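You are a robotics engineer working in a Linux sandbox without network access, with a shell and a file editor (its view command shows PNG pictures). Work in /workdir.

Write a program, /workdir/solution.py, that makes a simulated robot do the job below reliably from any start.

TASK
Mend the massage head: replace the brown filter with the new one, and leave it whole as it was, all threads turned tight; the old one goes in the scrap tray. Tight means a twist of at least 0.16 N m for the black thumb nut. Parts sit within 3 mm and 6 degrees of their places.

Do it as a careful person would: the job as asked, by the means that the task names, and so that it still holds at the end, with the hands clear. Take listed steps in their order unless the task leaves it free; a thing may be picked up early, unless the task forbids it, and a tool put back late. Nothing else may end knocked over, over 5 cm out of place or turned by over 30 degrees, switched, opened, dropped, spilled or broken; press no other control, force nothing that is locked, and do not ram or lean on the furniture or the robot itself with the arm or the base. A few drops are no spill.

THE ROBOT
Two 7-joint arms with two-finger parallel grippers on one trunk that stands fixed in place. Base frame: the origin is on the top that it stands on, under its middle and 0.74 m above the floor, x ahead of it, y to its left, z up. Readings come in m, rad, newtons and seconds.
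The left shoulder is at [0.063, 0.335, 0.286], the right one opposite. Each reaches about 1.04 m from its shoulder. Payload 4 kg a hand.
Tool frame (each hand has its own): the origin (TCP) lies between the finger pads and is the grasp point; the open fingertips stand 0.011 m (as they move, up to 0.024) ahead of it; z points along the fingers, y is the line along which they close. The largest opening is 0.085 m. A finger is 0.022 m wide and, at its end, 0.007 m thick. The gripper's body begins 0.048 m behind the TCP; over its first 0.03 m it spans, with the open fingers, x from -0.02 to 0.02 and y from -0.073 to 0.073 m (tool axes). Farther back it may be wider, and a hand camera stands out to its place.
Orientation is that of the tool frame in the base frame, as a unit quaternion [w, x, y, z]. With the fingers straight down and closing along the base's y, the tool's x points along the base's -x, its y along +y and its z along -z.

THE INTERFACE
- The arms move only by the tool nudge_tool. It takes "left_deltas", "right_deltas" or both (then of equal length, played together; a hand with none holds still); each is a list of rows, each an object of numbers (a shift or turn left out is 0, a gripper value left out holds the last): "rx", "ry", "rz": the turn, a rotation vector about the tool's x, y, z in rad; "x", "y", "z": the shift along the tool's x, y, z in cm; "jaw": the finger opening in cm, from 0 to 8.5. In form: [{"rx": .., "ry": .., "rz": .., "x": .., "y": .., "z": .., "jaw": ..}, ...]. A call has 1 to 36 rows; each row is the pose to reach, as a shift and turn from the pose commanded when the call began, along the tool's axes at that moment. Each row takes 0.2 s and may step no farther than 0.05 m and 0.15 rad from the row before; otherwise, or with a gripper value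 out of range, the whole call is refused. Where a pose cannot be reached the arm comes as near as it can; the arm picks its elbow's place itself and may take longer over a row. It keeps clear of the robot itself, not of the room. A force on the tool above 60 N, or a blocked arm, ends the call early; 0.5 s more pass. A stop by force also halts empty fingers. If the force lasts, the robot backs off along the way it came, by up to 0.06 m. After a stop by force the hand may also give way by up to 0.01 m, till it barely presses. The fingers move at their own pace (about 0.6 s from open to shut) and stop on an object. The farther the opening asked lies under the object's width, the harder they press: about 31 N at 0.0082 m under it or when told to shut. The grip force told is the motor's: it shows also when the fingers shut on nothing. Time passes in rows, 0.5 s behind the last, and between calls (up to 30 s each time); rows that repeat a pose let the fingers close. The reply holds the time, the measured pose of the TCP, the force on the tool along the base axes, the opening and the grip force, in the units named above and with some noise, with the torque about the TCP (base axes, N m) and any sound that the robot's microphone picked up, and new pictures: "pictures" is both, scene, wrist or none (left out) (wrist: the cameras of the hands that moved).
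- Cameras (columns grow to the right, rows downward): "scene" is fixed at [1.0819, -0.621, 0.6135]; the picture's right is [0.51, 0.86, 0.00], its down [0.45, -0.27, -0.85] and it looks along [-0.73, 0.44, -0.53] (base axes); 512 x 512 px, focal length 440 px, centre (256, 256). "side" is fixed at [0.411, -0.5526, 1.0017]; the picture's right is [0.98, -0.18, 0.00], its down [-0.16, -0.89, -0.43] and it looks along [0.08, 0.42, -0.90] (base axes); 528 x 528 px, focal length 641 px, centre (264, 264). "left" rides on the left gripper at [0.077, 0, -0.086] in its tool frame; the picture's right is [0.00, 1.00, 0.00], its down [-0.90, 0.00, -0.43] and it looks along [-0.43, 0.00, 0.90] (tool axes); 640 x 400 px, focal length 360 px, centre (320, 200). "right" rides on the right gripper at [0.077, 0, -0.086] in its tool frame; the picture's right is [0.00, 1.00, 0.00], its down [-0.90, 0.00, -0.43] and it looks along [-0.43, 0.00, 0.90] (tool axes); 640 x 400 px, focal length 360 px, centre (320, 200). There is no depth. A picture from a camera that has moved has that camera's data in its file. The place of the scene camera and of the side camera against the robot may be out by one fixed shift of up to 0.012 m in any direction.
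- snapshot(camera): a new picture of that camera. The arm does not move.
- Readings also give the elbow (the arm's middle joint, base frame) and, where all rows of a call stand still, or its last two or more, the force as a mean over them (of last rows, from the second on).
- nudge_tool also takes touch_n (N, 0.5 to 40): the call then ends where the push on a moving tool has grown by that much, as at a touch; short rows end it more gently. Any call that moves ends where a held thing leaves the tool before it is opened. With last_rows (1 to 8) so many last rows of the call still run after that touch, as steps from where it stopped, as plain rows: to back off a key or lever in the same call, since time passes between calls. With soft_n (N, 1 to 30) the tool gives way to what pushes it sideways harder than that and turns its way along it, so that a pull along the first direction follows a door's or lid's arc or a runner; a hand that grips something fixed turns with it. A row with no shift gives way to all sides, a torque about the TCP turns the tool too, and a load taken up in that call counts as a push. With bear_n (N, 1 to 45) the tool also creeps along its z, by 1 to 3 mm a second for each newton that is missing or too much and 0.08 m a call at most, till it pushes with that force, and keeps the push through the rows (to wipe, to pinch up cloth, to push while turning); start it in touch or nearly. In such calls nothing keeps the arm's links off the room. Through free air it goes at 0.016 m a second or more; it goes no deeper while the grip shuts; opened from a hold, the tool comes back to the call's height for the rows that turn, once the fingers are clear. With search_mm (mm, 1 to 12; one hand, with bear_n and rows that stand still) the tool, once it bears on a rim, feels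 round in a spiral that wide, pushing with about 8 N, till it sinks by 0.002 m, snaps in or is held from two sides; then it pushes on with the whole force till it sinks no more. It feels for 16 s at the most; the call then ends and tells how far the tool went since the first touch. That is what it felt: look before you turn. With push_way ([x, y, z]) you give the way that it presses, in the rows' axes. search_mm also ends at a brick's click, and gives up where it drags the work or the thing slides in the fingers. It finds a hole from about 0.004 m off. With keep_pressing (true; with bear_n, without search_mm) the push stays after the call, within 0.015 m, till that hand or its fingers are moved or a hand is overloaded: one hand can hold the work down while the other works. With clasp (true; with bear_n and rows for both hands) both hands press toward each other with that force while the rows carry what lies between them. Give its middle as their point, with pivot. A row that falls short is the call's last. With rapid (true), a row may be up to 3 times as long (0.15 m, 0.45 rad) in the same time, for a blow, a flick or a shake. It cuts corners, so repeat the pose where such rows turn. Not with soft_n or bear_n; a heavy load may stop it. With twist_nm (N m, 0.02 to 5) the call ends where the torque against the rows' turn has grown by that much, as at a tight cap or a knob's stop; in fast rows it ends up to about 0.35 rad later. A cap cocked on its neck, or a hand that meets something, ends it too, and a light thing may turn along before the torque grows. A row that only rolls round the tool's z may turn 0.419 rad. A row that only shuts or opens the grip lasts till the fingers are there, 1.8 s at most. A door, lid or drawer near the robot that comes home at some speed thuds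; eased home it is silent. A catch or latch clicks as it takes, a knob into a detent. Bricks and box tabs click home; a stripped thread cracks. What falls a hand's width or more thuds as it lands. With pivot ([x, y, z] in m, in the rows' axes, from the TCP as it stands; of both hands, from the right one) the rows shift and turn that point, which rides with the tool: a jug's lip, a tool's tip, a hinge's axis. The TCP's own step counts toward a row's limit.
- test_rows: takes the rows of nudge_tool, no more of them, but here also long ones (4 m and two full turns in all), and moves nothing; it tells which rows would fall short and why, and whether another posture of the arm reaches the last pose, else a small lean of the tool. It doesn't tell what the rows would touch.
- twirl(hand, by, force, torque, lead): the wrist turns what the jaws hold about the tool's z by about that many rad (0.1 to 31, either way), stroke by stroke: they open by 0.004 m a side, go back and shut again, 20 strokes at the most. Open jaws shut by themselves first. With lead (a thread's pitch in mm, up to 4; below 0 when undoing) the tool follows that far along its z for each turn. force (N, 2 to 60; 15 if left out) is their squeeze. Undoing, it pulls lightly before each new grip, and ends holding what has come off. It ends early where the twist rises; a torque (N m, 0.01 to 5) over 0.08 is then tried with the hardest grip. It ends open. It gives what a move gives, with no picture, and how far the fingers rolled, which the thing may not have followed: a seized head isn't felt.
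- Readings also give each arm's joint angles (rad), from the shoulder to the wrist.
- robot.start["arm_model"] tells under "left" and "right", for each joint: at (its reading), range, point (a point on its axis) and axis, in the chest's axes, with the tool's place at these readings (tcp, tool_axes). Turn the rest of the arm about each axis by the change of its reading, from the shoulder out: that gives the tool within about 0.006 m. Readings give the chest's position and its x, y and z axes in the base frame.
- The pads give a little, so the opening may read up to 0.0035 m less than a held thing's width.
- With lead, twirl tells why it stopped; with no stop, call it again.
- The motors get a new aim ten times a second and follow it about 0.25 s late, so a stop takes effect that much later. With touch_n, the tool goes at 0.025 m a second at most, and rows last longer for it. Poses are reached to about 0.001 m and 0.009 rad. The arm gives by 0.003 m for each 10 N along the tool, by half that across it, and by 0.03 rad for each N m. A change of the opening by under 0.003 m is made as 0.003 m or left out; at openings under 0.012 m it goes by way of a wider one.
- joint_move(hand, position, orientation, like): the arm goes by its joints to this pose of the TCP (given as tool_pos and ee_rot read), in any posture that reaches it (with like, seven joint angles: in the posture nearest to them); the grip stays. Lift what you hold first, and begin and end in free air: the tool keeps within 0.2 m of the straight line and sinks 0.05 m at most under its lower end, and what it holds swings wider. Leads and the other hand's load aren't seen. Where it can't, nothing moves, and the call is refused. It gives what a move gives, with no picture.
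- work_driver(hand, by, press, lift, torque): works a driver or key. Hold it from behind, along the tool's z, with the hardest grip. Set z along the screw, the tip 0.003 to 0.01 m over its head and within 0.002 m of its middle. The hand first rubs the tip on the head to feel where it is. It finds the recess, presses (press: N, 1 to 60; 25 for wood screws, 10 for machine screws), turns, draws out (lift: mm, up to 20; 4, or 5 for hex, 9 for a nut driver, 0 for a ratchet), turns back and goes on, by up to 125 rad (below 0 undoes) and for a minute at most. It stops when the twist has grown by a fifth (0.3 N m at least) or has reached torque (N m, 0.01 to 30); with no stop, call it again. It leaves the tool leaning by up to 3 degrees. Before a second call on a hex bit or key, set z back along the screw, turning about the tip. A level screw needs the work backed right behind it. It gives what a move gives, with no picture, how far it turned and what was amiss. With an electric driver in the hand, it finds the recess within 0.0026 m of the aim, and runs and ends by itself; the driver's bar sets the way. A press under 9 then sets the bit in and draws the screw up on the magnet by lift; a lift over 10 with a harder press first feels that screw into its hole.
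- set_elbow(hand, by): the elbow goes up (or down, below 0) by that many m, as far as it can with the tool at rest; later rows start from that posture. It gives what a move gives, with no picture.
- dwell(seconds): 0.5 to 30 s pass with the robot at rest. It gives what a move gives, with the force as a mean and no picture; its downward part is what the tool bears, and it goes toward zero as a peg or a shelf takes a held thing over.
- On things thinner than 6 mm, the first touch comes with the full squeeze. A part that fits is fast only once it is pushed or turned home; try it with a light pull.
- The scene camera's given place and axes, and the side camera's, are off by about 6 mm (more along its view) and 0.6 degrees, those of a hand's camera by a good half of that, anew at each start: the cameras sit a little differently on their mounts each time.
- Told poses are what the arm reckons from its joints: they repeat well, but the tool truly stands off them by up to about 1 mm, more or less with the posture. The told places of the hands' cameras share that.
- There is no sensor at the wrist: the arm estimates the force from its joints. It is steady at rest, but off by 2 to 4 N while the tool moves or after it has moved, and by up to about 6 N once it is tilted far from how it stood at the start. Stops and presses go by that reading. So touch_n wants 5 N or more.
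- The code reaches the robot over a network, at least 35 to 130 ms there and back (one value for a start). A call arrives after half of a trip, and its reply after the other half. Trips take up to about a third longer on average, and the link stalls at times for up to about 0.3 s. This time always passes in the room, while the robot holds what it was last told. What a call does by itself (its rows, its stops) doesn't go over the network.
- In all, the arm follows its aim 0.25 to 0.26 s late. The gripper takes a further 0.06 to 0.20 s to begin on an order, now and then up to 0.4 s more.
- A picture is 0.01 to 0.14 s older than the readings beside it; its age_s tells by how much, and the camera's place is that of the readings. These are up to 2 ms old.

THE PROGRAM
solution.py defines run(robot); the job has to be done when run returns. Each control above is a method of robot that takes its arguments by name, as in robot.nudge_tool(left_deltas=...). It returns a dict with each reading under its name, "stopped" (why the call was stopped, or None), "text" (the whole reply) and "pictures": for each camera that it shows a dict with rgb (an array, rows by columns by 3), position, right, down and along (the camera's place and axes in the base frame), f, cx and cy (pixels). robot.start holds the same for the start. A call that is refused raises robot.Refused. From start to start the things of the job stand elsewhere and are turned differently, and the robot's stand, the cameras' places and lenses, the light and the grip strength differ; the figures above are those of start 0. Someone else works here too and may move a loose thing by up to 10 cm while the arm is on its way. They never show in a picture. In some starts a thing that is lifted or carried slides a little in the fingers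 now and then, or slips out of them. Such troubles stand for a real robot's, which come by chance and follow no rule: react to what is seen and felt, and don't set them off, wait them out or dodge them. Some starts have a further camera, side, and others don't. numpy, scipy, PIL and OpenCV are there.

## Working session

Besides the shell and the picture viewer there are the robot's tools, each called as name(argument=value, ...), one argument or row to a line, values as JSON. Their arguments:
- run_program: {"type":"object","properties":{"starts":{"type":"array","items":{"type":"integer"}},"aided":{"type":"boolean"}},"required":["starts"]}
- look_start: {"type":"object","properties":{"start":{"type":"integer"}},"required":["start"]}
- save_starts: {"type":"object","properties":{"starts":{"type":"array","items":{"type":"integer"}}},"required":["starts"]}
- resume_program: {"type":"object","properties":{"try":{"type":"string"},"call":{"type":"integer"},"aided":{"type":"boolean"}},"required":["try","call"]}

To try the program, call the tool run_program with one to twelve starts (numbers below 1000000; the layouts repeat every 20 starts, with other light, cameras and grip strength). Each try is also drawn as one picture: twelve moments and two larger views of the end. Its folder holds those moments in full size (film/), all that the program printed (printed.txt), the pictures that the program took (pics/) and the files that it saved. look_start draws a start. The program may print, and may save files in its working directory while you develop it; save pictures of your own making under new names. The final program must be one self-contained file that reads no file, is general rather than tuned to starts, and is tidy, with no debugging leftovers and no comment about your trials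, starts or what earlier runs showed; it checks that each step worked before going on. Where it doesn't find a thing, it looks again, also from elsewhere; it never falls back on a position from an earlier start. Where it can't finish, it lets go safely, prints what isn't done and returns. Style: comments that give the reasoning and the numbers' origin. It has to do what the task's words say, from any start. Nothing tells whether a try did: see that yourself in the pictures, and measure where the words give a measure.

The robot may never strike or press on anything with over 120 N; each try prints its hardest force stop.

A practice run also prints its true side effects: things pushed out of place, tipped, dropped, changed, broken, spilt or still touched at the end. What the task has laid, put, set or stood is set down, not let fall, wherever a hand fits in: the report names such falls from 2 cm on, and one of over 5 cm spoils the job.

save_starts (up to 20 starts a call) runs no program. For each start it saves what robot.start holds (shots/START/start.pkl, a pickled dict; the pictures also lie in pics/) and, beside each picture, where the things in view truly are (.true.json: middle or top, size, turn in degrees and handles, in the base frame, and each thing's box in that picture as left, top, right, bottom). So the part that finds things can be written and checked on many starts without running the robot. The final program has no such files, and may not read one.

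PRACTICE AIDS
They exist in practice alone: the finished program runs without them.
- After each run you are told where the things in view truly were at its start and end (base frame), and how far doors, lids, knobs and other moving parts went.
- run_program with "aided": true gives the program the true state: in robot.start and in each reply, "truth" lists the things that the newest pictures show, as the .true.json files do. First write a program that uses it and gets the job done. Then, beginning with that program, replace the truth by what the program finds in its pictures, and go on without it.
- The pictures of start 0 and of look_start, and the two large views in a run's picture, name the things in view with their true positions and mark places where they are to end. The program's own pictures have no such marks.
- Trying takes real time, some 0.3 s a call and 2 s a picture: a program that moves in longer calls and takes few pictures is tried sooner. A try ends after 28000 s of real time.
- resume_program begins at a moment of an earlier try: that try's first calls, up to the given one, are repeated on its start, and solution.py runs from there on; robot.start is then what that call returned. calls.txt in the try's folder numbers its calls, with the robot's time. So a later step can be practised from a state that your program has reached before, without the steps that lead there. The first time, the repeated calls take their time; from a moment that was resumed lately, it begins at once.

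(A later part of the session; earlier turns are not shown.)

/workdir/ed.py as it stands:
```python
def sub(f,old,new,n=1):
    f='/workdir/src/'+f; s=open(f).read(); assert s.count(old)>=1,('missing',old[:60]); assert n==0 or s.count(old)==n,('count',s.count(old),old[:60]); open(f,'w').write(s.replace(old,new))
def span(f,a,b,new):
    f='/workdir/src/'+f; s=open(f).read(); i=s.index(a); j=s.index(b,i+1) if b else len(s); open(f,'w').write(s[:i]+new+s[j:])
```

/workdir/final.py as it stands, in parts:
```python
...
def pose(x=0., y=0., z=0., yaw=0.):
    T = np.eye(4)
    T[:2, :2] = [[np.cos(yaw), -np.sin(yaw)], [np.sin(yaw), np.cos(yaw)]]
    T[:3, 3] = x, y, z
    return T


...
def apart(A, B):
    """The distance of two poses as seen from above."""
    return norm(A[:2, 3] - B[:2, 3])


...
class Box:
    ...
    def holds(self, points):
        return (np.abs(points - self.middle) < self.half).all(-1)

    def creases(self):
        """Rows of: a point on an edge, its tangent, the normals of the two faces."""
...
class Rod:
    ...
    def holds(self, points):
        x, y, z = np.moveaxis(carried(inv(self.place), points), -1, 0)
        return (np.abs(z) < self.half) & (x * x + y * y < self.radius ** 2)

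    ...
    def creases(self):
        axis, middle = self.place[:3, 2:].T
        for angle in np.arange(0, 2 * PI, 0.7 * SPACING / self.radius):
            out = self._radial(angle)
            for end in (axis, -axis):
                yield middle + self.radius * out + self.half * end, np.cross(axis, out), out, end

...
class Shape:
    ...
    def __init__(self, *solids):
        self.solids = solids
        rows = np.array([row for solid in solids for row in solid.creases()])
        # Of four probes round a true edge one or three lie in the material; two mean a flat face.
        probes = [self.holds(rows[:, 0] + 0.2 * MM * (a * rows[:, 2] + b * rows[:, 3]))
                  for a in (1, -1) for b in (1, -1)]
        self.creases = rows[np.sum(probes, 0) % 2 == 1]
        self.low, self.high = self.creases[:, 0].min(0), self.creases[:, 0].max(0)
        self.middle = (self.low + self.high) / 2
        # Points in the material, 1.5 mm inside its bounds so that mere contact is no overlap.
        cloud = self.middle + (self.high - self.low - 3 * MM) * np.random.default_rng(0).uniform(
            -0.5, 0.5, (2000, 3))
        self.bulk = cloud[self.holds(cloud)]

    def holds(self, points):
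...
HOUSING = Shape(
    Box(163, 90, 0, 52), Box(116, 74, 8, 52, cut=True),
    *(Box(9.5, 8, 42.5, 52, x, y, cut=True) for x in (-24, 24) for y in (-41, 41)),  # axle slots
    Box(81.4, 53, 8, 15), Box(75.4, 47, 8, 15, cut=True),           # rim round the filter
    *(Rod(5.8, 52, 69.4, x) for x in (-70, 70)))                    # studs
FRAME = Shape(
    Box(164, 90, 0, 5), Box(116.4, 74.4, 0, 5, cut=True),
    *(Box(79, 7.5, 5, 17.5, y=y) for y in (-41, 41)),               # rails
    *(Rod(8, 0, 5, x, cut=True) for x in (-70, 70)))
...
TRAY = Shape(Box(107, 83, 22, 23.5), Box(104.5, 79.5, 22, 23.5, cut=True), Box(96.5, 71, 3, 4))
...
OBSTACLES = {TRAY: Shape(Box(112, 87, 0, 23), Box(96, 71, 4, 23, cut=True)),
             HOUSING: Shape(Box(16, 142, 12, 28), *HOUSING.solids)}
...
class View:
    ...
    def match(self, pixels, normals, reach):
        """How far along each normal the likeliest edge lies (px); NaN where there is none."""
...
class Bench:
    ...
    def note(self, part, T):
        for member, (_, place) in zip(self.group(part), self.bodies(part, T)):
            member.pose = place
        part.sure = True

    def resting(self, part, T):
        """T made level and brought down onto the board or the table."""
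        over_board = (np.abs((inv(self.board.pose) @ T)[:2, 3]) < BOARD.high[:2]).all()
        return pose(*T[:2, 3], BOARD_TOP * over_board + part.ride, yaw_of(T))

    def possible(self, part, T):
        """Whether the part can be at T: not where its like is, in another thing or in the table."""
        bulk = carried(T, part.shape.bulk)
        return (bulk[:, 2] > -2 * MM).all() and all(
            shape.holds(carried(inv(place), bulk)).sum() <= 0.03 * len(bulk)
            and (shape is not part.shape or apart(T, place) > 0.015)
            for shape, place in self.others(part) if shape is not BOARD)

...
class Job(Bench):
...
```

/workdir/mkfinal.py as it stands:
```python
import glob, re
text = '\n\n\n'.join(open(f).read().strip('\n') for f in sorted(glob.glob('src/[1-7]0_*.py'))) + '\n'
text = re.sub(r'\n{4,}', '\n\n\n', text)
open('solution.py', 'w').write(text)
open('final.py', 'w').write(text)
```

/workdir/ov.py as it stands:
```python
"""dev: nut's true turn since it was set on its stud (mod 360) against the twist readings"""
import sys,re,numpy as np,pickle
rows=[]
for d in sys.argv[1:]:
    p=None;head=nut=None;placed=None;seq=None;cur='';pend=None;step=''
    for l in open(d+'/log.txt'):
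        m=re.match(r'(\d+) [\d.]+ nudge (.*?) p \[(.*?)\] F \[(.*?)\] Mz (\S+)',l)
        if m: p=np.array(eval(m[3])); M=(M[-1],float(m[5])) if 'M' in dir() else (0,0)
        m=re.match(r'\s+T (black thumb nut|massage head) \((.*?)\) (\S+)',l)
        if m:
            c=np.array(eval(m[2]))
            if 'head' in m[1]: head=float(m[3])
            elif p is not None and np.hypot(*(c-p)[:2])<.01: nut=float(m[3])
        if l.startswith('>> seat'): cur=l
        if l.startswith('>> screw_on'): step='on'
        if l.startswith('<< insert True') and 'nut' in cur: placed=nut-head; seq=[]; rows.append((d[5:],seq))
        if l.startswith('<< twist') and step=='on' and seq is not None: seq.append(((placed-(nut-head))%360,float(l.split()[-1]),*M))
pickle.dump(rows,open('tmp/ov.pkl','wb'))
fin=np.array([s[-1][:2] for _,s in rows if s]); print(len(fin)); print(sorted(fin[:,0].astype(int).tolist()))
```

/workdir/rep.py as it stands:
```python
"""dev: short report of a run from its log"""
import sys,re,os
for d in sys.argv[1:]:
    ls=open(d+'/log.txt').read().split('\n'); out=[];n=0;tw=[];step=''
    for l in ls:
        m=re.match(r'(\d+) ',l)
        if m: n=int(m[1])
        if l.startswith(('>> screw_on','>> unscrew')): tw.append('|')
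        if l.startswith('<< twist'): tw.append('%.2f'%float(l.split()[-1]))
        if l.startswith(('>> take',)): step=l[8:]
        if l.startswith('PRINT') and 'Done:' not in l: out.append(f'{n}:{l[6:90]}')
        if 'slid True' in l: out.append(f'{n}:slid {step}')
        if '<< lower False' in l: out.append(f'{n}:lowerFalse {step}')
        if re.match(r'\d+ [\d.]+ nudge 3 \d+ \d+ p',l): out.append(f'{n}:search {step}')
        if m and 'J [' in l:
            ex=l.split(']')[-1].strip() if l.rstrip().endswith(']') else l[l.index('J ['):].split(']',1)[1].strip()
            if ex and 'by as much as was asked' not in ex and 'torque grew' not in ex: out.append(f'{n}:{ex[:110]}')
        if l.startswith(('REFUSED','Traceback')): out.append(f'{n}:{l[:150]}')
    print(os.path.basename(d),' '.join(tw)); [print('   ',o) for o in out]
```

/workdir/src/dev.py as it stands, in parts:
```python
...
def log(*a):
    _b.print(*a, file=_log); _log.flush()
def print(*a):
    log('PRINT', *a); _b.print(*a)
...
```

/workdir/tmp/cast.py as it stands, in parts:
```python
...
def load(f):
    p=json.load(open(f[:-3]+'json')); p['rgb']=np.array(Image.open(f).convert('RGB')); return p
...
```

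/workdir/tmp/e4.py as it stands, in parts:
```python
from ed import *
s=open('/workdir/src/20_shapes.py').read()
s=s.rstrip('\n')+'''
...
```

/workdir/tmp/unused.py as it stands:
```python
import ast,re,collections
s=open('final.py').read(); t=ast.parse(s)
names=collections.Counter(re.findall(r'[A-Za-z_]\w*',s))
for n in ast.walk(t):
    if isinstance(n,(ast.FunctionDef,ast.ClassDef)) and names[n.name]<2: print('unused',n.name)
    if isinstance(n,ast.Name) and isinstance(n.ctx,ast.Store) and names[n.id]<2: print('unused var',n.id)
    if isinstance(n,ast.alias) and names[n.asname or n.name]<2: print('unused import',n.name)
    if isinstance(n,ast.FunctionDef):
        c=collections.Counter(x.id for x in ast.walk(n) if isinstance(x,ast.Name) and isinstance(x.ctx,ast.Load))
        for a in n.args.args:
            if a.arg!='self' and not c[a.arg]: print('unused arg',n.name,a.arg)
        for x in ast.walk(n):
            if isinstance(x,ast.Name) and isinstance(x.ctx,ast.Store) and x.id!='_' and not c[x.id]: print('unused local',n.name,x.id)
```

```bash
cd /workdir && ./py ov.py runs/039* runs/046*; ./py - <<'EOF'
import pickle,glob,re,numpy as np
rows=pickle.load(open('tmp/ov.pkl','rb'))
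A=np.array([x[:2] for _,s in rows for x in s])
for lo in range(180,300,6):
    m=(A[:,0]>=lo)&(A[:,0]<lo+6)
    if m.any(): print(lo,m.sum(),np.percentile(A[m,1],[0,50,100]).round(2))
for d in sorted(glob.glob('runs/046*')):
    S={};det=False
    for l in open(d+'/log.txt'):
        if l.startswith(('>> detect','>> recog')): det=True
        if l.startswith(('<< detect','<< recog')): det=False
        m=re.match(r'\s+FIT (.*?) \[.*?\] (\S+)',l)
        if m and not det: S.setdefault(m[1].split()[-1],[]).append(float(m[2]))
    print(d[-3:],{k:(sorted(v)[:2],float(np.median(v).round(2))) for k,v in S.items() if k!='board'})
EOF
./ll runs/046_start491 148 165 120 | grep -E "FIT|PRINT|<<"
```

```text
47
[15, 16, 16, 16, 17, 17, 18, 18, 18, 18, 19, 19, 19, 19, 19, 19, 20, 20, 20, 20, 21, 21, 21, 21, 21, 21, 21, 21, 21, 22, 22, 23, 23, 23, 23, 24, 24, 25, 25, 25, 26, 26, 28, 28, 28, 31, 32]
186 8 [0.01 0.04 0.13]
192 32 [-0.05  0.02  0.13]
198 7 [-0.03  0.01  0.07]
204 1 [0.08 0.08 0.08]
228 1 [-0.02 -0.02 -0.02]
282 1 [-0.06 -0.06 -0.06]
302 {'head': ([0.62, 0.62], 0.79), 'nut': ([0.86, 0.88], 0.94), 'frame': ([0.81, 0.83], 0.92), 'roller': ([0.69, 0.71], 0.76), 'filter': ([0.76, 0.79], 0.88), 'tray': ([0.89, 0.9], 0.9)}
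405 {'head': ([0.74, 0.74], 0.83), 'nut': ([0.76, 0.82], 0.92), 'frame': ([0.88, 0.89], 0.91), 'roller': ([0.75, 0.75], 0.78), 'filter': ([0.83, 0.88], 0.94), 'tray': ([0.86, 0.87], 0.87)}
411 {'head': ([0.73, 0.74], 0.82), 'nut': ([0.88, 0.89], 0.94), 'frame': ([0.86, 0.92], 0.92), 'roller': ([0.7, 0.71], 0.79), 'filter': ([0.81, 0.83], 0.88), 'tray': ([0.9, 0.91], 0.91)}
413 {'head': ([0.63, 0.63], 0.79), 'nut': ([0.8, 0.85], 0.9), 'frame': ([0.44, 0.46], 0.89), 'roller': ([0.72, 0.73], 0.77), 'filter': ([0.56, 0.78], 0.92), 'tray': ([0.84, 0.86], 0.86)}
414 {'head': ([0.73, 0.74], 0.8), 'nut': ([0.78, 0.79], 0.92), 'frame': ([0.47, 0.87], 0.92), 'roller': ([0.49, 0.66], 0.73), 'filter': ([0.74, 0.89], 0.92), 'tray': ([0.91, 0.92], 0.92)}
424 {'head': ([0.68, 0.68], 0.76), 'nut': ([0.8, 0.8], 0.88), 'frame': ([0.85, 0.86], 0.9), 'roller': ([0.72, 0.73], 0.79), 'filter': ([0.48, 0.61], 0.88), 'tray': ([0.71, 0.74], 0.75)}
431 {'head': ([0.75, 0.77], 0.8), 'nut': ([0.9, 0.9], 0.96), 'frame': ([0.57, 0.87], 0.93), 'roller': ([0.62, 0.71], 0.8), 'filter': ([0.75, 0.8], 0.92), 'tray': ([0.86, 0.9], 0.9)}
456 {'head': ([0.74, 0.74], 0.82), 'nut': ([0.85, 0.85], 0.93), 'frame': ([0.9, 0.9], 0.92), 'roller': ([0.75, 0.75], 0.78), 'filter': ([0.81, 0.82], 0.89), 'tray': ([0.93, 0.93], 0.93)}
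468 {'head': ([0.73, 0.73], 0.81), 'nut': ([0.81, 0.81], 0.92), 'frame': ([0.88, 0.91], 0.92), 'roller': ([0.69, 0.69], 0.78), 'filter': ([0.84, 0.86], 0.9), 'tray': ([0.89, 0.91], 0.91)}
491 {'head': ([0.69, 0.69], 0.77), 'nut': ([0.78, 0.8], 0.89), 'frame': ([0.77, 0.77], 0.89), 'roller': ([0.65, 0.69], 0.77), 'filter': ([0.66, 0.72], 0.9), 'tray': ([0.3, 0.69], 0.74)}
494 {'head': ([0.55, 0.67], 0.76), 'nut': ([0.71, 0.82], 0.91), 'frame': ([0.87, 0.87], 0.92), 'roller': ([0.66, 0.69], 0.76), 'filter': ([0.51, 0.81], 0.94), 'tray': ([0.91, 0.92], 0.92)}
495 {'head': ([0.76, 0.76], 0.82), 'nut': ([0.82, 0.88], 0.93), 'frame': ([0.87, 0.9], 0.92), 'roller': ([0.71, 0.72], 0.8), 'filter': ([0.77, 0.8], 0.9), 'tray': ([0.85, 0.89], 0.89)}
 FIT brown filter [442.8 -253.8 100.2 91.4 0.2] 0.94 moved [-0.4 0.2 -0 -0.2 0.]
 FIT brown filter [442.8 -254.3 98.5 91.6 0.2] 0.93 moved [-1 0.2 -1.7 -0 0.1]
<< slid False
 FIT scrap tray [435.4 -258.2 8 90.7 0.] 0.3 moved [-3.6 8.8 0 -1.5 0.]
PRINT Setback: the scrap tray is not where it was expected.
 FIT scrap tray [603.9 -160.4 11.1 2.4 0.] 0.58 moved [-0.1 -1.1 3.1 2.4 0.]
 FIT scrap tray [334.4 -271 4.5 1.1 0.] 0.41 moved [0.3 10.7 -3.5 1.1 0.]
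 FIT scrap tray [304.6 -423.8 -1.9 0.6 0.] 0.25 moved [20.5 -9.6 -1.9 0.6 0.]
 FIT scrap tray [287.6 -261.9 7.1 0.8 0.] 0.11 moved [3.5 -15.1 -0.9 0.8 0.]
<< detect [603.9 -160.4 8 2.4 0.]
 FIT scrap tray [606.5 -157.4 8 1.9 0.] 0.78 moved [2.7 2.9 0 -0.5 0.]
 FIT scrap tray [608.9 -160.2 8 2.3 0.] 0.76 moved [5 0 0 -0.1 0.]
<< recognise 0.71 [608.3 -160 7.7 1.7 0.3]
 FIT scrap tray [606.6 -159.9 7.7 1.9 0.3] 0.87 moved [-1.8 0.1 -0 0.2 0.]
 FIT scrap tray [608.9 -160.3 7.7 2.5 0.3] 0.72 moved [0.6 -0.3 0 0.7 0.]
 FIT scrap tray [606.5 -161.5 7.7 2.2 0.3] 0.86 moved [-1.9 -1.5 -0 0.5 0.]
<< recognise 0.78 [606.8 -160.2 7.8 2.4 2.7]
 FIT scrap tray [606.9 -158.6 7.8 2.3 2.7] 0.8 moved [0.1 1.6 -0.1 -0.1 0.]
 FIT scrap tray [608.9 -162 7.8 2.8 2.7] 0.59 moved [2 -1.9 0 0.5 0.]
 FIT scrap tray [606.7 -161.5 7.8 2 2.7] 0.68 moved [-0.2 -1.4 0.1 -0.4 0.]
 FIT scrap tray [609.4 -161.3 7.8 1.3 2.7] 0.76 moved [2.5 -1.2 -0 -1.1 0.1]
<< recognise 0.69 [606.8 -159.6 7.9 2.4 1.8]
<< examine True [606.8 -159.6 8 2.4 0.] 1.0
 FIT brown filter [606.5 -159.3 101.2 1.9 0.1] 0.83 moved [0.2 0.5 0 -0.1 0.]
 FIT brown filter [608.3 -159.7 103.6 1.8 4.2] 0.97 moved [2.1 -0 2.4 -0.2 4.1]
<< slid False
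 FIT scrap tray [608.1 -161.3 8 4.4 0.] 0.73 moved [1.3 -1.8 0 2 0.]
 FIT scrap tray [608.8 -161.3 8 4.2 0.] 0.69 moved [0.6 -0 0 -0.2 0.]
 FIT scrap tray [608.7 -161.3 8 4.2 0.] 0.69 moved [0.6 -0 0 -0.2 0.]
```

```bash
cd /workdir && ./ll runs/046_start491 10 21 120 | grep -E "FIT (scrap|new)|PRINT|<<"; ./py - <<'EOF'
import final as S
print(len(S.TRAY.bulk),len(S.OBSTACLES[S.TRAY].bulk),len(S.HOUSING.bulk),len(S.OBSTACLES[S.HOUSING].bulk),len(S.FRAME.bulk))
EOF
for d in runs/046* runs/039*; do awk '/>> detect scrap/{f=1;next} f&&/<< detect/{exit} f{sub(/.*0\. *\] 0/,"0",$0); printf "%s ",$1}' $d/log.txt | sed 's/FIT//g'; echo -n "| "; done
```

```text
<< detect [379.9 -249.5 8 2.2 0.]
<< cast [-0.0519 -0.0092] mount [2.8091 -0.2235 0.8175] [-0.0045 -0.0865 0.0387] [380.9 -250.6 8 2.4 0.]
 FIT scrap tray [236.3 -430.1 5.6 0.1 0.] 0.34 moved [20.2 -7.1 5.6 0.1 0.]
 FIT scrap tray [408.2 -262.3 0.2 94.2 0.] 0.46 moved [-6.8 17.9 -7.8 4.2 0.]
 FIT scrap tray [562.7 -429 9.2 -0.2 0.] 0.4 moved [11.6 -6 9.2 -0.2 0.]
 FIT scrap tray [605.5 -160.2 6.8 2.5 0.] 0.51 moved [-0.7 0.4 -1.2 2.5 0.]
 FIT scrap tray [444.1 -254.3 14.5 92.2 0.] 0.55 moved [1.3 -7.9 6.5 2.2 0.]
 FIT scrap tray [530.3 -534.3 -0.8 19.9 0.] 0.09 moved [-16.3 13 -0.8 -15.1 0.]
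 FIT scrap tray [10.3 -22.8 -7.4 9.4 0.] 0.1 moved [-11.2 -3.8 -7.4 4.4 0.]
 FIT scrap tray [57.1 -326.7 1.5 20.3 0.] 0.17 moved [-14.5 0.1 1.5 5.3 0.]
 FIT scrap tray [410.3 -425.8 3.7 -0.3 0.] 0.22 moved [19.2 -2.7 3.7 -0.3 0.]
<< detect [444.1 -254.3 8 92.2 0.]
 FIT new filter [169.3 -196 13.7 86.1 0.] 0.72 moved [1.8 -3.3 5.7 -8.9 0.]
 FIT new filter [337.8 -207.3 2.5 61.2 0.] 0.18 moved [-10.2 5.6 -5.5 11.2 0.]
 FIT new filter [343.2 -219.7 11.8 39.1 0.] 0.39 moved [-13.9 -13.2 3.8 -5.9 0.]
 FIT new filter [397.6 -211.4 11 148.7 0.] 0.32 moved [-19.3 1.3 3 8.7 0.]
 FIT new filter [563.7 -110.5 2.7 93.2 0.] 0.21 moved [4.6 5.3 -5.3 8.2 0.]
 FIT new filter [654.4 -180.2 10.8 2.2 0.] 0.23 moved [-11.9 -1.1 2.8 -2.8 0.]
 FIT new filter [164.9 -196.5 11.7 85.8 0.] 0.7 moved [-0.8 -1.4 3.7 0.8 0.]
 FIT new filter [169.5 -166.3 15.7 85.8 0.] 0.35 moved [-10.9 0.7 7.7 0.8 0.]
<< detect [169.3 -196 8 86.1 0.]
<< spot [583 -251.8 8 2.4 0.]
<< spot [334.3 -146.1 22 2.4 0.]
<< spot [510.2 -138.7 22 2.4 0.]
<< spot [283.7 -180.3 8 2.4 0.]
<< spot [447.1 -161.4 8 2.4 0.]
0 704 719 518 282
0.48 0.28 0.03 0.16 0.37 0.18 0.81 | 0.71 0.64 0.22 0.74 0.24 0.4 0.21 0.18 0.45 | 0.65 0.31 0.24 0.84 | 0.6 0.05 0.62 0.39 0.05 0.06 0.59 0.15 | 0.68 0.68 0.2 0.81 | 0.61 0.65 0.4 0.72 0.42 0.24 0.23 0.11 | 0.4 0.68 0.05 0.78 0.51 0.23 0.18 0.2 0.05 | 0.51 0.31 0.43 0.77 0.69 0.51 0.63 0.54 0.39 0.03 0.26 | 0.68 0.59 0.22 0.79 | 0.34 0.46 0.4 0.51 0.55 0.09 0.1 0.17 0.22 | 0.57 0.67 0.14 0.85 | 0.73 0.58 0.15 0.72 0.47 0.24 0.26 0.09 0.2 | 0.26 0.22 0.16 0.24 0.2 0.82 | 0.61 0.6 0.35 0.81 | 0.73 0.65 0.28 0.79 | 0.56 0.07 0.27 0.81 | 0.61 0.56 0.24 0.81 | 0.72 0.53 0.13 0.84 | 0.71 0.52 0.23 0.73 0.49 0.39 0.21 0.38 0.26 0.25 0.32 | 0.09 0.15 0.78 | 0.78 0.61 0.76 0.2 0.02 0.03 0.49 0.22 | 0.63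 0.66 0.24 0.74 0.22 0.24 0.17 0.21 0.31 | 0.7 0.54 0.13 0.77 0.24 0.47 0.24 0.1 0.25 | 0.6 0.25 0.12 0.73 0.36 0.34 0.51 0.14 | 
```

```bash
cd /workdir && ./py - <<'EOF'
from ed import *
sub('20_shapes.py',"""        # Points in the material, 1.5 mm inside its bounds so that mere contact is no overlap.
""","""        # Points in the material, 1.5 mm inside its bounds so that mere contact is no overlap.
        # Sheet metal is too thin for that, so its edges stand in.
""")
sub('20_shapes.py',"        self.bulk = cloud[self.holds(cloud)]\n","        inside = self.holds(cloud)\n        self.bulk = cloud[inside] if inside.any() else self.creases[:, 0]\n")
EOF
python3 mkfinal.py
cat > tmp/b4.py <<'EOF'
import sys,glob,pickle,re,numpy as np
import final as S
for d in sorted(glob.glob('runs/046*')+glob.glob('runs/039*')):
    w=pickle.load(open(sorted(glob.glob(d+'/c*.pkl'))[-1],'rb'))['world']; j=S.Job(None)
    for p,(n,T,a,b) in list(zip(j.parts,w['parts']))[:2]: j.note(p,T)
    true=w['parts'][2][1]; on=False; out=[]
    for l in open(d+'/log.txt'):
        if l.startswith('>> detect scrap'): on=True; continue
        if on and l.startswith('<<'): break
        if on:
            x=[float(a) for a in re.findall(r'-?\d[\d.]*',l)]; T=j.resting(j.tray,S.pose(x[0]/1e3,x[1]/1e3,0,np.radians(x[3])))
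            if j.possible(j.tray,T): out.append((S.apart(T,true)<.015,x[5]))
    print(d[-3:],max([s for t,s in out if t],default=0),max([s for t,s in out if not t],default=0),end=' | ')
EOF
./py tmp/b4.py
```

```text
202 0.82 0.26 | 204 0.81 0.35 | 205 0.79 0.28 | 206 0.81 0.27 | 207 0.81 0.24 | 208 0.84 0.13 | 209 0.73 0.39 | 211 0.78 0.15 | 213 0.78 0.22 | 214 0.74 0.31 | 215 0.77 0.47 | 218 0.73 0.36 | 302 0.81 0.37 | 405 0.74 0.45 | 411 0.84 0.31 | 413 0.62 0.15 | 414 0.81 0.2 | 424 0.72 0.42 | 431 0.78 0.4 | 456 0.77 0.63 | 468 0.79 0.22 | 491 0.51 0.4 | 494 0.85 0.14 | 495 0.73 0.47 | 
```

```bash
cd /workdir && cat > tmp/b5.py <<'EOF'
import sys,glob,pickle,re,numpy as np
for what in('massage','new'):
  for d in sorted(glob.glob('runs/046*')+glob.glob('runs/039*')):
    on=False; out=[]
    for l in open(d+'/log.txt'):
        if l.startswith('>> detect '+what): on=True; continue
        if not on: continue
        x=[float(a) for a in re.findall(r'-?\d[\d.]*',l)]
        if l.startswith('<<'): break
        out.append((np.array(x[:2]),x[5]))
    if x: print(d[-3:],max([s for t,s in out if np.hypot(*(t-x[:2]))<15],default=0),max([s for t,s in out if np.hypot(*(t-x[:2]))>=15],default=0),end=' | ')
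    else: print(d[-3:],'none',end=' | ')
  print()
EOF
./py tmp/b5.py; cat final.py src/dev.py > solution.py; rm -rf src_048; cp -r src src_048
```

```text
202 0.78 0.32 | 204 0.76 0.24 | 205 0.85 0.11 | 206 0.8 0.14 | 207 0.8 0.25 | 208 0.79 0.13 | 209 0.68 0.26 | 211 0.83 0.19 | 213 0.78 0.32 | 214 0.78 0.25 | 215 0.77 0.27 | 218 0.82 0 | 302 0.78 0.22 | 405 0.83 0.12 | 411 0.8 0.19 | 413 0.75 0.28 | 414 0.81 0.16 | 424 0.7 0.25 | 431 0.83 0.18 | 456 0.82 0.11 | 468 0.8 0 | 491 0.75 0.36 | 494 0.83 0.24 | 495 0.75 0.25 | 
202 0.8 0.28 | 204 0.84 0.34 | 205 0.93 0.28 | 206 0.82 0 | 207 0.76 0.51 | 208 0.88 0.72 | 209 0.97 0 | 211 0.86 0 | 213 0.93 0 | 214 0.9 0 | 215 0.95 0 | 218 0.96 0.29 | 302 0.79 0.28 | 405 0.95 0.3 | 411 0.88 0 | 413 0.9 0 | 414 0.84 0.26 | 424 0.67 0.43 | 431 0.84 0 | 456 0.8 0 | 468 0.85 0.2 | 491 0.72 0.39 | 494 0.8 0 | 495 0.97 0 | 
```

run_program(
  starts=[416,432,426,446,403,467,433,423,475,489,438,439],
  aided=true,
)

```text
start 416: the program ran to its end; ended at 842 s after 369 calls; force stops 0; side effects: none; picture: runs/048_start416/film.png
truly, at the start (base frame, m): massage head middle [0.51, -0.235, 0.043], turned -9.0 degrees; new filter middle [0.358, -0.228, 0.019], turned -52.0 degrees; green roller middle [0.485, -0.244, 0.055], turned -9.0 degrees; green roller middle [0.532, -0.252, 0.055], turned -9.0 degrees; grey sealing frame middle [0.508, -0.248, 0.069], turned -9.0 degrees; black thumb nut middle [0.439, -0.237, 0.075], turned -9.0 degrees; black thumb nut middle [0.577, -0.259, 0.075], turned -9.0 degrees; brown filter middle [0.508, -0.248, 0.027], turned -9.0 degrees; scrap tray top [0.717, -0.175, 0.012], turned 4.0 degrees; service board middle [0.53, -0.234, 0.004], turned 4.0 degrees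; service leaflet middle [0.529, 0.267, 0.133], turned 6.0 degrees
truly, at the end (base frame, m): massage head middle [0.507, -0.236, 0.043], turned -9.0 degrees; new filter middle [0.505, -0.248, 0.027], turned -9.0 degrees; green roller middle [0.482, -0.243, 0.054], turned -9.0 degrees; green roller middle [0.528, -0.253, 0.054], turned -9.0 degrees; grey sealing frame middle [0.504, -0.249, 0.069], turned -9.0 degrees; black thumb nut middle [0.435, -0.238, 0.075], turned 65.0 degrees; black thumb nut middle [0.574, -0.259, 0.075], turned 127.0 degrees; brown filter middle [0.716, -0.176, 0.023], turned -175.0 degrees; scrap tray top [0.717, -0.175, 0.012], turned 4.0 degrees; service board middle [0.531, -0.234, 0.004], turned 4.0 degrees; scrap tray middle [0.717, -0.175, 0.019], turned 4.0 degrees; service leaflet middle [0.529, 0.267, 0.133], turned 6.0 degrees
Done: the new filter is in, both nuts are tight and the old filter is in the tray.

start 432: the program ran to its end; ended at 932 s after 401 calls; force stops 0; side effects: none; picture: runs/048_start432/film.png
truly, at the start (base frame, m): massage head middle [0.421, -0.24, 0.043], turned -11.0 degrees; new filter middle [0.197, -0.168, 0.019], turned -76.0 degrees; green roller middle [0.395, -0.248, 0.055], turned -11.0 degrees; green roller middle [0.442, -0.257, 0.055], turned -11.0 degrees; grey sealing frame middle [0.419, -0.252, 0.069], turned -11.0 degrees; black thumb nut middle [0.35, -0.239, 0.075], turned -11.0 degrees; black thumb nut middle [0.487, -0.266, 0.075], turned -11.0 degrees; brown filter middle [0.419, -0.252, 0.027], turned -11.0 degrees; scrap tray top [0.632, -0.206, 0.012], turned -3.0 degrees; service board middle [0.44, -0.243, 0.004], turned -3.0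 degrees; service leaflet middle [0.495, 0.283, 0.133], turned 5.0 degrees; scrap tray middle [0.632, -0.206, 0.019], turned -3.0 degrees
truly, at the end (base frame, m): massage head middle [0.421, -0.24, 0.043], turned -11.0 degrees; new filter middle [0.419, -0.253, 0.027], turned -11.0 degrees; green roller middle [0.395, -0.249, 0.054], turned -11.0 degrees; green roller middle [0.442, -0.258, 0.054], turned -11.0 degrees; grey sealing frame middle [0.417, -0.253, 0.069], turned -11.0 degrees; black thumb nut middle [0.349, -0.24, 0.075], turned 113.0 degrees; black thumb nut middle [0.487, -0.266, 0.075], turned 110.0 degrees; brown filter middle [0.633, -0.208, 0.023], turned 177.0 degrees; scrap tray top [0.633, -0.206, 0.012], turned -3.0 degrees; service board middle [0.441, -0.242, 0.004], turned -3.0 degrees; scrap tray middle [0.633, -0.206, 0.019], turned -3.0 degrees; service leaflet middle [0.495, 0.283, 0.133], turned 5.0 degrees; card terminal middle [0.67, 0.61, 0.16], turned 90.0 degrees
Setback: stopped in row 1 (right hand): the held thing left the tool; the commanded pose is now the measured one.
Done: the new filter is in, both nuts are tight and the old filter is in the tray.

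start 426: the program ran to its end; ended at 852 s after 362 calls; force stops 0; side effects: none; picture: runs/048_start426/film.png
truly, at the start (base frame, m): massage head middle [0.387, -0.208, 0.043], turned 11.0 degrees; new filter middle [0.142, -0.124, 0.019], turned 168.0 degrees; green roller middle [0.366, -0.225, 0.055], turned 11.0 degrees; green roller middle [0.413, -0.216, 0.055], turned 11.0 degrees; grey sealing frame middle [0.389, -0.221, 0.069], turned 11.0 degrees; black thumb nut middle [0.321, -0.234, 0.075], turned 11.0 degrees; black thumb nut middle [0.458, -0.207, 0.075], turned 11.0 degrees; brown filter middle [0.389, -0.221, 0.027], turned 11.0 degrees; scrap tray top [0.59, -0.145, 0.012], turned 0.0 degrees; scrap tray middle [0.59, -0.145, 0.019], turned 0.0 degrees; service leaflet middle [0.506, 0.256, 0.133], turned -1.0 degrees; service board middle [0.4, -0.19, 0.004], turned 0.0 degrees
truly, at the end (base frame, m): massage head middle [0.386, -0.209, 0.043], turned 10.0 degrees; new filter middle [0.39, -0.221, 0.027], turned -170.0 degrees; green roller middle [0.365, -0.227, 0.054], turned 10.0 degrees; green roller middle [0.412, -0.218, 0.054], turned 10.0 degrees; grey sealing frame middle [0.388, -0.222, 0.069], turned 10.0 degrees; black thumb nut middle [0.32, -0.234, 0.075], turned 93.0 degrees; black thumb nut middle [0.458, -0.21, 0.075], turned 147.0 degrees; brown filter middle [0.591, -0.142, 0.023], turned 1.0 degrees; scrap tray top [0.591, -0.144, 0.012], turned 0.0 degrees; service board middle [0.401, -0.189, 0.004], turned 0.0 degrees; scrap tray middle [0.591, -0.144, 0.019], turned 0.0 degrees; service leaflet middle [0.506, 0.256, 0.133], turned -1.0 degrees
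Done: the new filter is in, both nuts are tight and the old filter is in the tray.

start 446: the program ran to its end; ended at 967 s after 440 calls; force stops 0; side effects: none; picture: runs/048_start446/film.png
truly, at the start (base frame, m): massage head middle [0.387, -0.208, 0.043], turned 11.0 degrees; new filter middle [0.142, -0.124, 0.019], turned 168.0 degrees; green roller middle [0.366, -0.225, 0.055], turned 11.0 degrees; green roller middle [0.413, -0.216, 0.055], turned 11.0 degrees; grey sealing frame middle [0.389, -0.221, 0.069], turned 11.0 degrees; black thumb nut middle [0.321, -0.234, 0.075], turned 11.0 degrees; black thumb nut middle [0.458, -0.207, 0.075], turned 11.0 degrees; brown filter middle [0.389, -0.221, 0.027], turned 11.0 degrees; scrap tray top [0.59, -0.145, 0.012], turned 0.0 degrees; scrap tray middle [0.59, -0.145, 0.019], turned 0.0 degrees; service board middle [0.4, -0.19, 0.004], turned 0.0 degrees; service leaflet middle [0.506, 0.256, 0.133], turned -1.0 degrees
truly, at the end (base frame, m): massage head middle [0.386, -0.209, 0.043], turned 11.0 degrees; new filter middle [0.389, -0.222, 0.027], turned 10.0 degrees; green roller middle [0.364, -0.227, 0.054], turned 11.0 degrees; green roller middle [0.412, -0.218, 0.054], turned 11.0 degrees; grey sealing frame middle [0.39, -0.222, 0.069], turned 10.0 degrees; black thumb nut middle [0.32, -0.234, 0.075], turned 84.0 degrees; black thumb nut middle [0.458, -0.209, 0.075], turned 148.0 degrees; brown filter middle [0.59, -0.142, 0.023], turned 0.0 degrees; scrap tray top [0.591, -0.145, 0.012], turned 0.0 degrees; service board middle [0.401, -0.19, 0.004], turned 0.0 degrees; scrap tray middle [0.591, -0.145, 0.019], turned 0.0 degrees; service leaflet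 middle [0.506, 0.256, 0.133], turned -1.0 degrees
Setback: stopped in row 7 (right hand): the held thing left the tool; the commanded pose is now the measured one.
Setback: the new filter does not go in.
Setback: the fingers missed the thumb nut.
Done: the new filter is in, both nuts are tight and the old filter is in the tray.

start 403: the program ran to its end; ended at 832 s after 340 calls; force stops 0; side effects: none; picture: runs/048_start403/film.png
truly, at the start (base frame, m): massage head middle [0.563, -0.241, 0.043], turned -13.0 degrees; new filter middle [0.319, -0.213, 0.019], turned 79.0 degrees; green roller middle [0.537, -0.249, 0.055], turned -13.0 degrees; green roller middle [0.584, -0.259, 0.055], turned -13.0 degrees; grey sealing frame middle [0.56, -0.254, 0.069], turned -13.0 degrees; black thumb nut middle [0.492, -0.238, 0.075], turned -13.0 degrees; black thumb nut middle [0.628, -0.27, 0.075], turned -13.0 degrees; brown filter middle [0.56, -0.254, 0.027], turned -13.0 degrees; scrap tray top [0.726, -0.184, 0.012], turned -4.0 degrees; service leaflet middle [0.5, 0.253, 0.133], turned 1.0 degrees; service board middle [0.533, -0.217, 0.004], turned -4.0 degrees; scrap tray middle [0.726, -0.184, 0.019], turned -4.0 degrees
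truly, at the end (base frame, m): massage head middle [0.563, -0.243, 0.043], turned -13.0 degrees; new filter middle [0.56, -0.256, 0.027], turned -13.0 degrees; green roller middle [0.537, -0.251, 0.054], turned -13.0 degrees; green roller middle [0.583, -0.261, 0.054], turned -13.0 degrees; grey sealing frame middle [0.559, -0.255, 0.069], turned -13.0 degrees; black thumb nut middle [0.491, -0.24, 0.075], turned 150.0 degrees; black thumb nut middle [0.628, -0.271, 0.075], turned 94.0 degrees; brown filter middle [0.726, -0.186, 0.023], turned 176.0 degrees; scrap tray top [0.726, -0.184, 0.012], turned -4.0 degrees; service board middle [0.534, -0.217, 0.004], turned -4.0 degrees; scrap tray middle [0.726, -0.184, 0.019], turned -4.0 degrees; service leaflet middle [0.5, 0.253, 0.133], turned 1.0 degrees
Done: the new filter is in, both nuts are tight and the old filter is in the tray.

start 467: the program ran to its end; ended at 872 s after 367 calls; force stops 0; side effects: none; picture: runs/048_start467/film.png
truly, at the start (base frame, m): massage head middle [0.277, -0.158, 0.043], turned 85.0 degrees; new filter middle [0.272, -0.345, 0.019], turned 17.0 degrees; green roller middle [0.288, -0.183, 0.055], turned 85.0 degrees; green roller middle [0.292, -0.135, 0.055], turned 85.0 degrees; grey sealing frame middle [0.29, -0.159, 0.069], turned 85.0 degrees; black thumb nut middle [0.284, -0.229, 0.075], turned 85.0 degrees; black thumb nut middle [0.296, -0.09, 0.075], turned 85.0 degrees; brown filter middle [0.29, -0.159, 0.027], turned 85.0 degrees; scrap tray top [0.224, 0.076, 0.012], turned 87.0 degrees; service board middle [0.259, -0.116, 0.004], turned 87.0 degrees; scrap tray middle [0.224, 0.076, 0.019], turned 87.0 degrees
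truly, at the end (base frame, m): massage head middle [0.276, -0.158, 0.043], turned 84.0 degrees; new filter middle [0.289, -0.159, 0.027], turned -96.0 degrees; green roller middle [0.285, -0.184, 0.054], turned 84.0 degrees; green roller middle [0.291, -0.136, 0.054], turned 84.0 degrees; grey sealing frame middle [0.289, -0.159, 0.069], turned 84.0 degrees; black thumb nut middle [0.282, -0.229, 0.075], turned -172.0 degrees; black thumb nut middle [0.296, -0.09, 0.075], turned -146.0 degrees; brown filter middle [0.224, 0.075, 0.023], turned 87.0 degrees; scrap tray top [0.224, 0.076, 0.012], turned 87.0 degrees; service board middle [0.259, -0.116, 0.004], turned 87.0 degrees; scrap tray middle [0.224, 0.076, 0.019], turned 87.0 degrees
Done: the new filter is in, both nuts are tight and the old filter is in the tray.

start 433: the program ran to its end; ended at 813 s after 337 calls; force stops 0; side effects: none; picture: runs/048_start433/film.png
truly, at the start (base frame, m): massage head middle [0.386, 0.141, 0.043], turned 38.0 degrees; new filter middle [0.281, -0.006, 0.019], turned -70.0 degrees; green roller middle [0.375, 0.116, 0.055], turned 38.0 degrees; green roller middle [0.413, 0.146, 0.055], turned 38.0 degrees; grey sealing frame middle [0.394, 0.131, 0.069], turned 38.0 degrees; black thumb nut middle [0.339, 0.087, 0.075], turned 38.0 degrees; black thumb nut middle [0.449, 0.174, 0.075], turned 38.0 degrees; brown filter middle [0.394, 0.131, 0.027], turned 38.0 degrees; scrap tray top [0.525, 0.291, 0.012], turned 37.0 degrees; service board middle [0.4, 0.141, 0.004], turned 37.0 degrees; scrap tray middle [0.525, 0.291, 0.019], turned 37.0 degrees
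truly, at the end (base frame, m): massage head middle [0.388, 0.142, 0.043], turned 38.0 degrees; new filter middle [0.396, 0.132, 0.027], turned -142.0 degrees; green roller middle [0.377, 0.117, 0.054], turned 38.0 degrees; green roller middle [0.415, 0.146, 0.054], turned 38.0 degrees; grey sealing frame middle [0.396, 0.131, 0.069], turned 38.0 degrees; black thumb nut middle [0.341, 0.088, 0.075], turned 84.0 degrees; black thumb nut middle [0.451, 0.175, 0.075], turned 147.0 degrees; brown filter middle [0.525, 0.29, 0.023], turned 37.0 degrees; scrap tray top [0.526, 0.291, 0.012], turned 37.0 degrees; service board middle [0.401, 0.141, 0.004], turned 37.0 degrees; scrap tray middle [0.526, 0.291, 0.019], turned 37.0 degrees
Done: the new filter is in, both nuts are tight and the old filter is in the tray.

start 423: the program ran to its end; ended at 805 s after 340 calls; force stops 0; side effects: none; picture: runs/048_start423/film.png
truly, at the start (base frame, m): massage head middle [0.563, -0.241, 0.043], turned -13.0 degrees; new filter middle [0.319, -0.213, 0.019], turned 79.0 degrees; green roller middle [0.537, -0.249, 0.055], turned -13.0 degrees; green roller middle [0.584, -0.259, 0.055], turned -13.0 degrees; grey sealing frame middle [0.56, -0.254, 0.069], turned -13.0 degrees; black thumb nut middle [0.492, -0.238, 0.075], turned -13.0 degrees; black thumb nut middle [0.628, -0.27, 0.075], turned -13.0 degrees; brown filter middle [0.56, -0.254, 0.027], turned -13.0 degrees; scrap tray top [0.726, -0.184, 0.012], turned -4.0 degrees; service leaflet middle [0.5, 0.253, 0.133], turned 1.0 degrees
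truly, at the end (base frame, m): massage head middle [0.564, -0.241, 0.043], turned -14.0 degrees; new filter middle [0.561, -0.254, 0.027], turned -14.0 degrees; green roller middle [0.538, -0.249, 0.054], turned -14.0 degrees; green roller middle [0.585, -0.259, 0.054], turned -14.0 degrees; grey sealing frame middle [0.561, -0.254, 0.069], turned -14.0 degrees; black thumb nut middle [0.493, -0.237, 0.075], turned 86.0 degrees; black thumb nut middle [0.629, -0.271, 0.075], turned 86.0 degrees; brown filter middle [0.727, -0.185, 0.023], turned 176.0 degrees; scrap tray top [0.727, -0.184, 0.012], turned -4.0 degrees; service board middle [0.534, -0.217, 0.004], turned -4.0 degrees; scrap tray middle [0.727, -0.184, 0.019], turned -4.0 degrees; service leaflet middle [0.5, 0.253, 0.133], turned 1.0 degrees
Done: the new filter is in, both nuts are tight and the old filter is in the tray.

start 475: the program ran to its end; ended at 868 s after 362 calls; force stops 0; side effects: none; picture: runs/048_start475/film.png
truly, at the start (base frame, m): massage head middle [0.264, -0.152, 0.043], turned 95.0 degrees; new filter middle [0.252, -0.299, 0.019], turned -25.0 degrees; green roller middle [0.279, -0.175, 0.055], turned 95.0 degrees; green roller middle [0.274, -0.127, 0.055], turned 95.0 degrees; grey sealing frame middle [0.277, -0.151, 0.069], turned 95.0 degrees; black thumb nut middle [0.283, -0.22, 0.075], turned 95.0 degrees; black thumb nut middle [0.27, -0.081, 0.075], turned 95.0 degrees; brown filter middle [0.277, -0.151, 0.027], turned 95.0 degrees; scrap tray top [0.217, 0.043, 0.012], turned 90.0 degrees; scrap tray middle [0.217, 0.043, 0.019], turned 90.0 degrees; service board middle [0.262, -0.147, 0.004], turned 90.0 degrees
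truly, at the end (base frame, m): massage head middle [0.264, -0.15, 0.043], turned 94.0 degrees; new filter middle [0.278, -0.149, 0.027], turned -86.0 degrees; green roller middle [0.279, -0.173, 0.054], turned 94.0 degrees; green roller middle [0.276, -0.126, 0.054], turned 94.0 degrees; grey sealing frame middle [0.277, -0.15, 0.069], turned 94.0 degrees; black thumb nut middle [0.282, -0.219, 0.075], turned -96.0 degrees; black thumb nut middle [0.272, -0.08, 0.075], turned -160.0 degrees; brown filter middle [0.217, 0.043, 0.023], turned 90.0 degrees; scrap tray top [0.218, 0.043, 0.012], turned 90.0 degrees; service board middle [0.262, -0.147, 0.004], turned 90.0 degrees; scrap tray middle [0.218, 0.043, 0.019], turned 90.0 degrees
Done: the new filter is in, both nuts are tight and the old filter is in the tray.

start 489: the program ran to its end; ended at 857 s after 359 calls; force stops 0; side effects: none; picture: runs/048_start489/film.png
truly, at the start (base frame, m): massage head middle [0.288, -0.114, 0.043], turned 85.0 degrees; new filter middle [0.266, -0.264, 0.019], turned -124.0 degrees; green roller middle [0.299, -0.139, 0.055], turned 85.0 degrees; green roller middle [0.303, -0.091, 0.055], turned 85.0 degrees; grey sealing frame middle [0.301, -0.115, 0.069], turned 85.0 degrees; black thumb nut middle [0.295, -0.185, 0.075], turned 85.0 degrees; black thumb nut middle [0.307, -0.045, 0.075], turned 85.0 degrees; brown filter middle [0.301, -0.115, 0.027], turned 85.0 degrees; scrap tray top [0.222, 0.046, 0.012], turned 89.0 degrees; service board middle [0.264, -0.145, 0.004], turned 89.0 degrees; scrap tray middle [0.222, 0.046, 0.019], turned 89.0 degrees
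truly, at the end (base frame, m): massage head middle [0.289, -0.115, 0.043], turned 85.0 degrees; new filter middle [0.303, -0.116, 0.027], turned 85.0 degrees; green roller middle [0.3, -0.14, 0.054], turned 85.0 degrees; green roller middle [0.304, -0.093, 0.054], turned 85.0 degrees; grey sealing frame middle [0.303, -0.116, 0.069], turned 85.0 degrees; black thumb nut middle [0.296, -0.186, 0.075], turned -169.0 degrees; black thumb nut middle [0.308, -0.046, 0.075], turned -172.0 degrees; brown filter middle [0.226, 0.044, 0.023], turned 90.0 degrees; scrap tray top [0.223, 0.045, 0.012], turned 89.0 degrees; service board middle [0.264, -0.145, 0.004], turned 89.0 degrees; scrap tray middle [0.223, 0.045, 0.019], turned 89.0 degrees
Done: the new filter is in, both nuts are tight and the old filter is in the tray.

start 438: the program ran to its end; ended at 816 s after 335 calls; force stops 0; side effects: none; picture: runs/048_start438/film.png
truly, at the start (base frame, m): massage head middle [0.581, -0.212, 0.043], turned -6.0 degrees; new filter middle [0.337, -0.155, 0.019], turned -24.0 degrees; green roller middle [0.555, -0.223, 0.055], turned -6.0 degrees; green roller middle [0.603, -0.227, 0.055], turned -6.0 degrees; grey sealing frame middle [0.579, -0.225, 0.069], turned -6.0 degrees; black thumb nut middle [0.51, -0.218, 0.075], turned -6.0 degrees; black thumb nut middle [0.649, -0.232, 0.075], turned -6.0 degrees; brown filter middle [0.579, -0.225, 0.027], turned -6.0 degrees; scrap tray top [0.757, -0.163, 0.012], turned -1.0 degrees; service leaflet middle [0.491, 0.285, 0.133], turned 0.0 degrees; service board middle [0.566, -0.204, 0.004], turned -1.0 degrees; scrap tray middle [0.757, -0.163, 0.019], turned -1.0 degrees
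truly, at the end (base frame, m): massage head middle [0.581, -0.213, 0.043], turned -6.0 degrees; new filter middle [0.58, -0.225, 0.027], turned -6.0 degrees; green roller middle [0.555, -0.223, 0.054], turned -6.0 degrees; green roller middle [0.603, -0.229, 0.054], turned -6.0 degrees; grey sealing frame middle [0.58, -0.226, 0.069], turned -6.0 degrees; black thumb nut middle [0.51, -0.218, 0.075], turned 161.0 degrees; black thumb nut middle [0.649, -0.233, 0.075], turned 126.0 degrees; brown filter middle [0.758, -0.166, 0.023], turned 179.0 degrees; scrap tray top [0.758, -0.163, 0.012], turned -1.0 degrees; service board middle [0.567, -0.203, 0.004], turned -1.0 degrees; scrap tray middle [0.758, -0.163, 0.019], turned -1.0 degrees; service leaflet middle [0.491, 0.285, 0.133], turned 0.0 degrees
Done: the new filter is in, both nuts are tight and the old filter is in the tray.

start 439: the program ran to its end; ended at 828 s after 348 calls; force stops 0; side effects: none; picture: runs/048_start439/film.png
truly, at the start (base frame, m): massage head middle [0.469, -0.226, 0.043], turned -2.0 degrees; new filter middle [0.31, -0.217, 0.019], turned -93.0 degrees; green roller middle [0.444, -0.238, 0.055], turned -2.0 degrees; green roller middle [0.492, -0.24, 0.055], turned -2.0 degrees; grey sealing frame middle [0.468, -0.239, 0.069], turned -2.0 degrees; black thumb nut middle [0.398, -0.237, 0.075], turned -2.0 degrees; black thumb nut middle [0.538, -0.242, 0.075], turned -2.0 degrees; brown filter middle [0.468, -0.239, 0.027], turned -2.0 degrees; scrap tray top [0.711, -0.198, 0.012], turned -6.0 degrees; service board middle [0.517, -0.222, 0.004], turned -6.0 degrees; service leaflet middle [0.444, 0.272, 0.133], turned 3.0 degrees
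truly, at the end (base frame, m): massage head middle [0.47, -0.226, 0.043], turned -2.0 degrees; new filter middle [0.47, -0.238, 0.027], turned -2.0 degrees; green roller middle [0.446, -0.236, 0.054], turned -3.0 degrees; green roller middle [0.494, -0.24, 0.054], turned -2.0 degrees; grey sealing frame middle [0.47, -0.239, 0.069], turned -2.0 degrees; black thumb nut middle [0.4, -0.236, 0.075], turned 97.0 degrees; black thumb nut middle [0.54, -0.241, 0.075], turned 132.0 degrees; brown filter middle [0.714, -0.196, 0.023], turned -6.0 degrees; scrap tray top [0.712, -0.198, 0.012], turned -6.0 degrees; service board middle [0.518, -0.222, 0.004], turned -6.0 degrees; service leaflet middle [0.444, 0.272, 0.133], turned 3.0 degrees; scrap tray middle [0.712, -0.198, 0.019], turned -6.0 degrees
Done: the new filter is in, both nuts are tight and the old filter is in the tray.
```

```bash
cd /workdir; python3 mkfinal.py; ./py rep.py runs/048_start446 | cut -c1-130; ./py ov.py runs/048*; n=$(./py rep.py runs/048_start446 | grep "does not go in" | sed -E 's/ *([0-9]+):.*/\1/'); ./ll runs/048_start446 $((n-36)) $((n+2)) 90 | grep -E "FIT|PRINT|<<" | tail -12; ./ll runs/048_start446 $((n-3)) $n 80; awk 'length>100' solution.py; python3 tmp/unused.py
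```

```text
048_start446 | -0.01 | 0.03 | 0.04 0.24 0.19 0.08 0.41 0.27 | | 0.04 0.41 0.36
    115:slid roller
    167:heard: thud stopped in row 7 (right hand): the held thing left the tool; the commanded pose is now the measure
    167:Setback: stopped in row 7 (right hand): the held thing left the tool; the commanded 
    185:slid new filter
    187:slid new filter
    208:Setback: the new filter does not go in.
    211:slid new filter
    228:slid new filter
    230:slid new filter
    247:slid new filter
    373:Setback: the fingers missed the thumb nut.
24
[15, 16, 16, 16, 18, 18, 18, 19, 20, 20, 20, 21, 21, 22, 22, 22, 23, 23, 23, 24, 25, 25, 30, 34]
<< lower True
 FIT new filter [259.3 -122.6 8 -0.1 0.] 0.8 moved [0.6 -0.3 0 0 0.]
 FIT new filter [259.3 -122.6 8 -0 0.] 0.98 moved [0 0 0 0.1 0.]
 FIT new filter [389.7 -220.4 101.6 10.7 0.4] 0.83 moved [-0.2 -0.1 0 -0.1 0.]
 FIT new filter [389.9 -221.3 101.6 10.9 3.6] 0.86 moved [-0.2 -1 -0 0.1 3.3]
<< slid False
 FIT massage head [389.1 -221.1 8 10.9 0.] 0.89 moved [0.1 0.1 0 -0 0.]
<< insert False
PRINT Setback: the new filter does not go in.
 FIT new filter [257.4 -121.1 101.2 0.4 0.5] 0.71 moved [-0.9 1.2 0 0 0.]
 FIT new filter [258.5 -123 98 0.5 1.4] 0.92 moved [0.2 -0.8 -3.2 0.1 1.7]
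<< slid True
205 478.6 3 p [0.3895 -0.2195 0.1359] F [1.5 -2.4 2.4] Mz 0.06 w 0.012 35.7 j7 1
206 483.0 19 6 p [0.3896 -0.2201 0.0606] F [-0.3 -1.2 1.2] Mz -0.08 w 0.012 35.9
207 484.5 5 6 p [0.3894 -0.2204 0.0533] F [0.9 -1.8 1.9] Mz -0.04 w 0.012 36.1 j
208 485.6 3 6 p [0.3896 -0.2203 0.0533] F [1.2 -1.7 2.6] Mz -0.07 w 0.012 36.0 j
<< insert False
PRINT Setback: the new filter does not go in.
unused arg limbs eye
```

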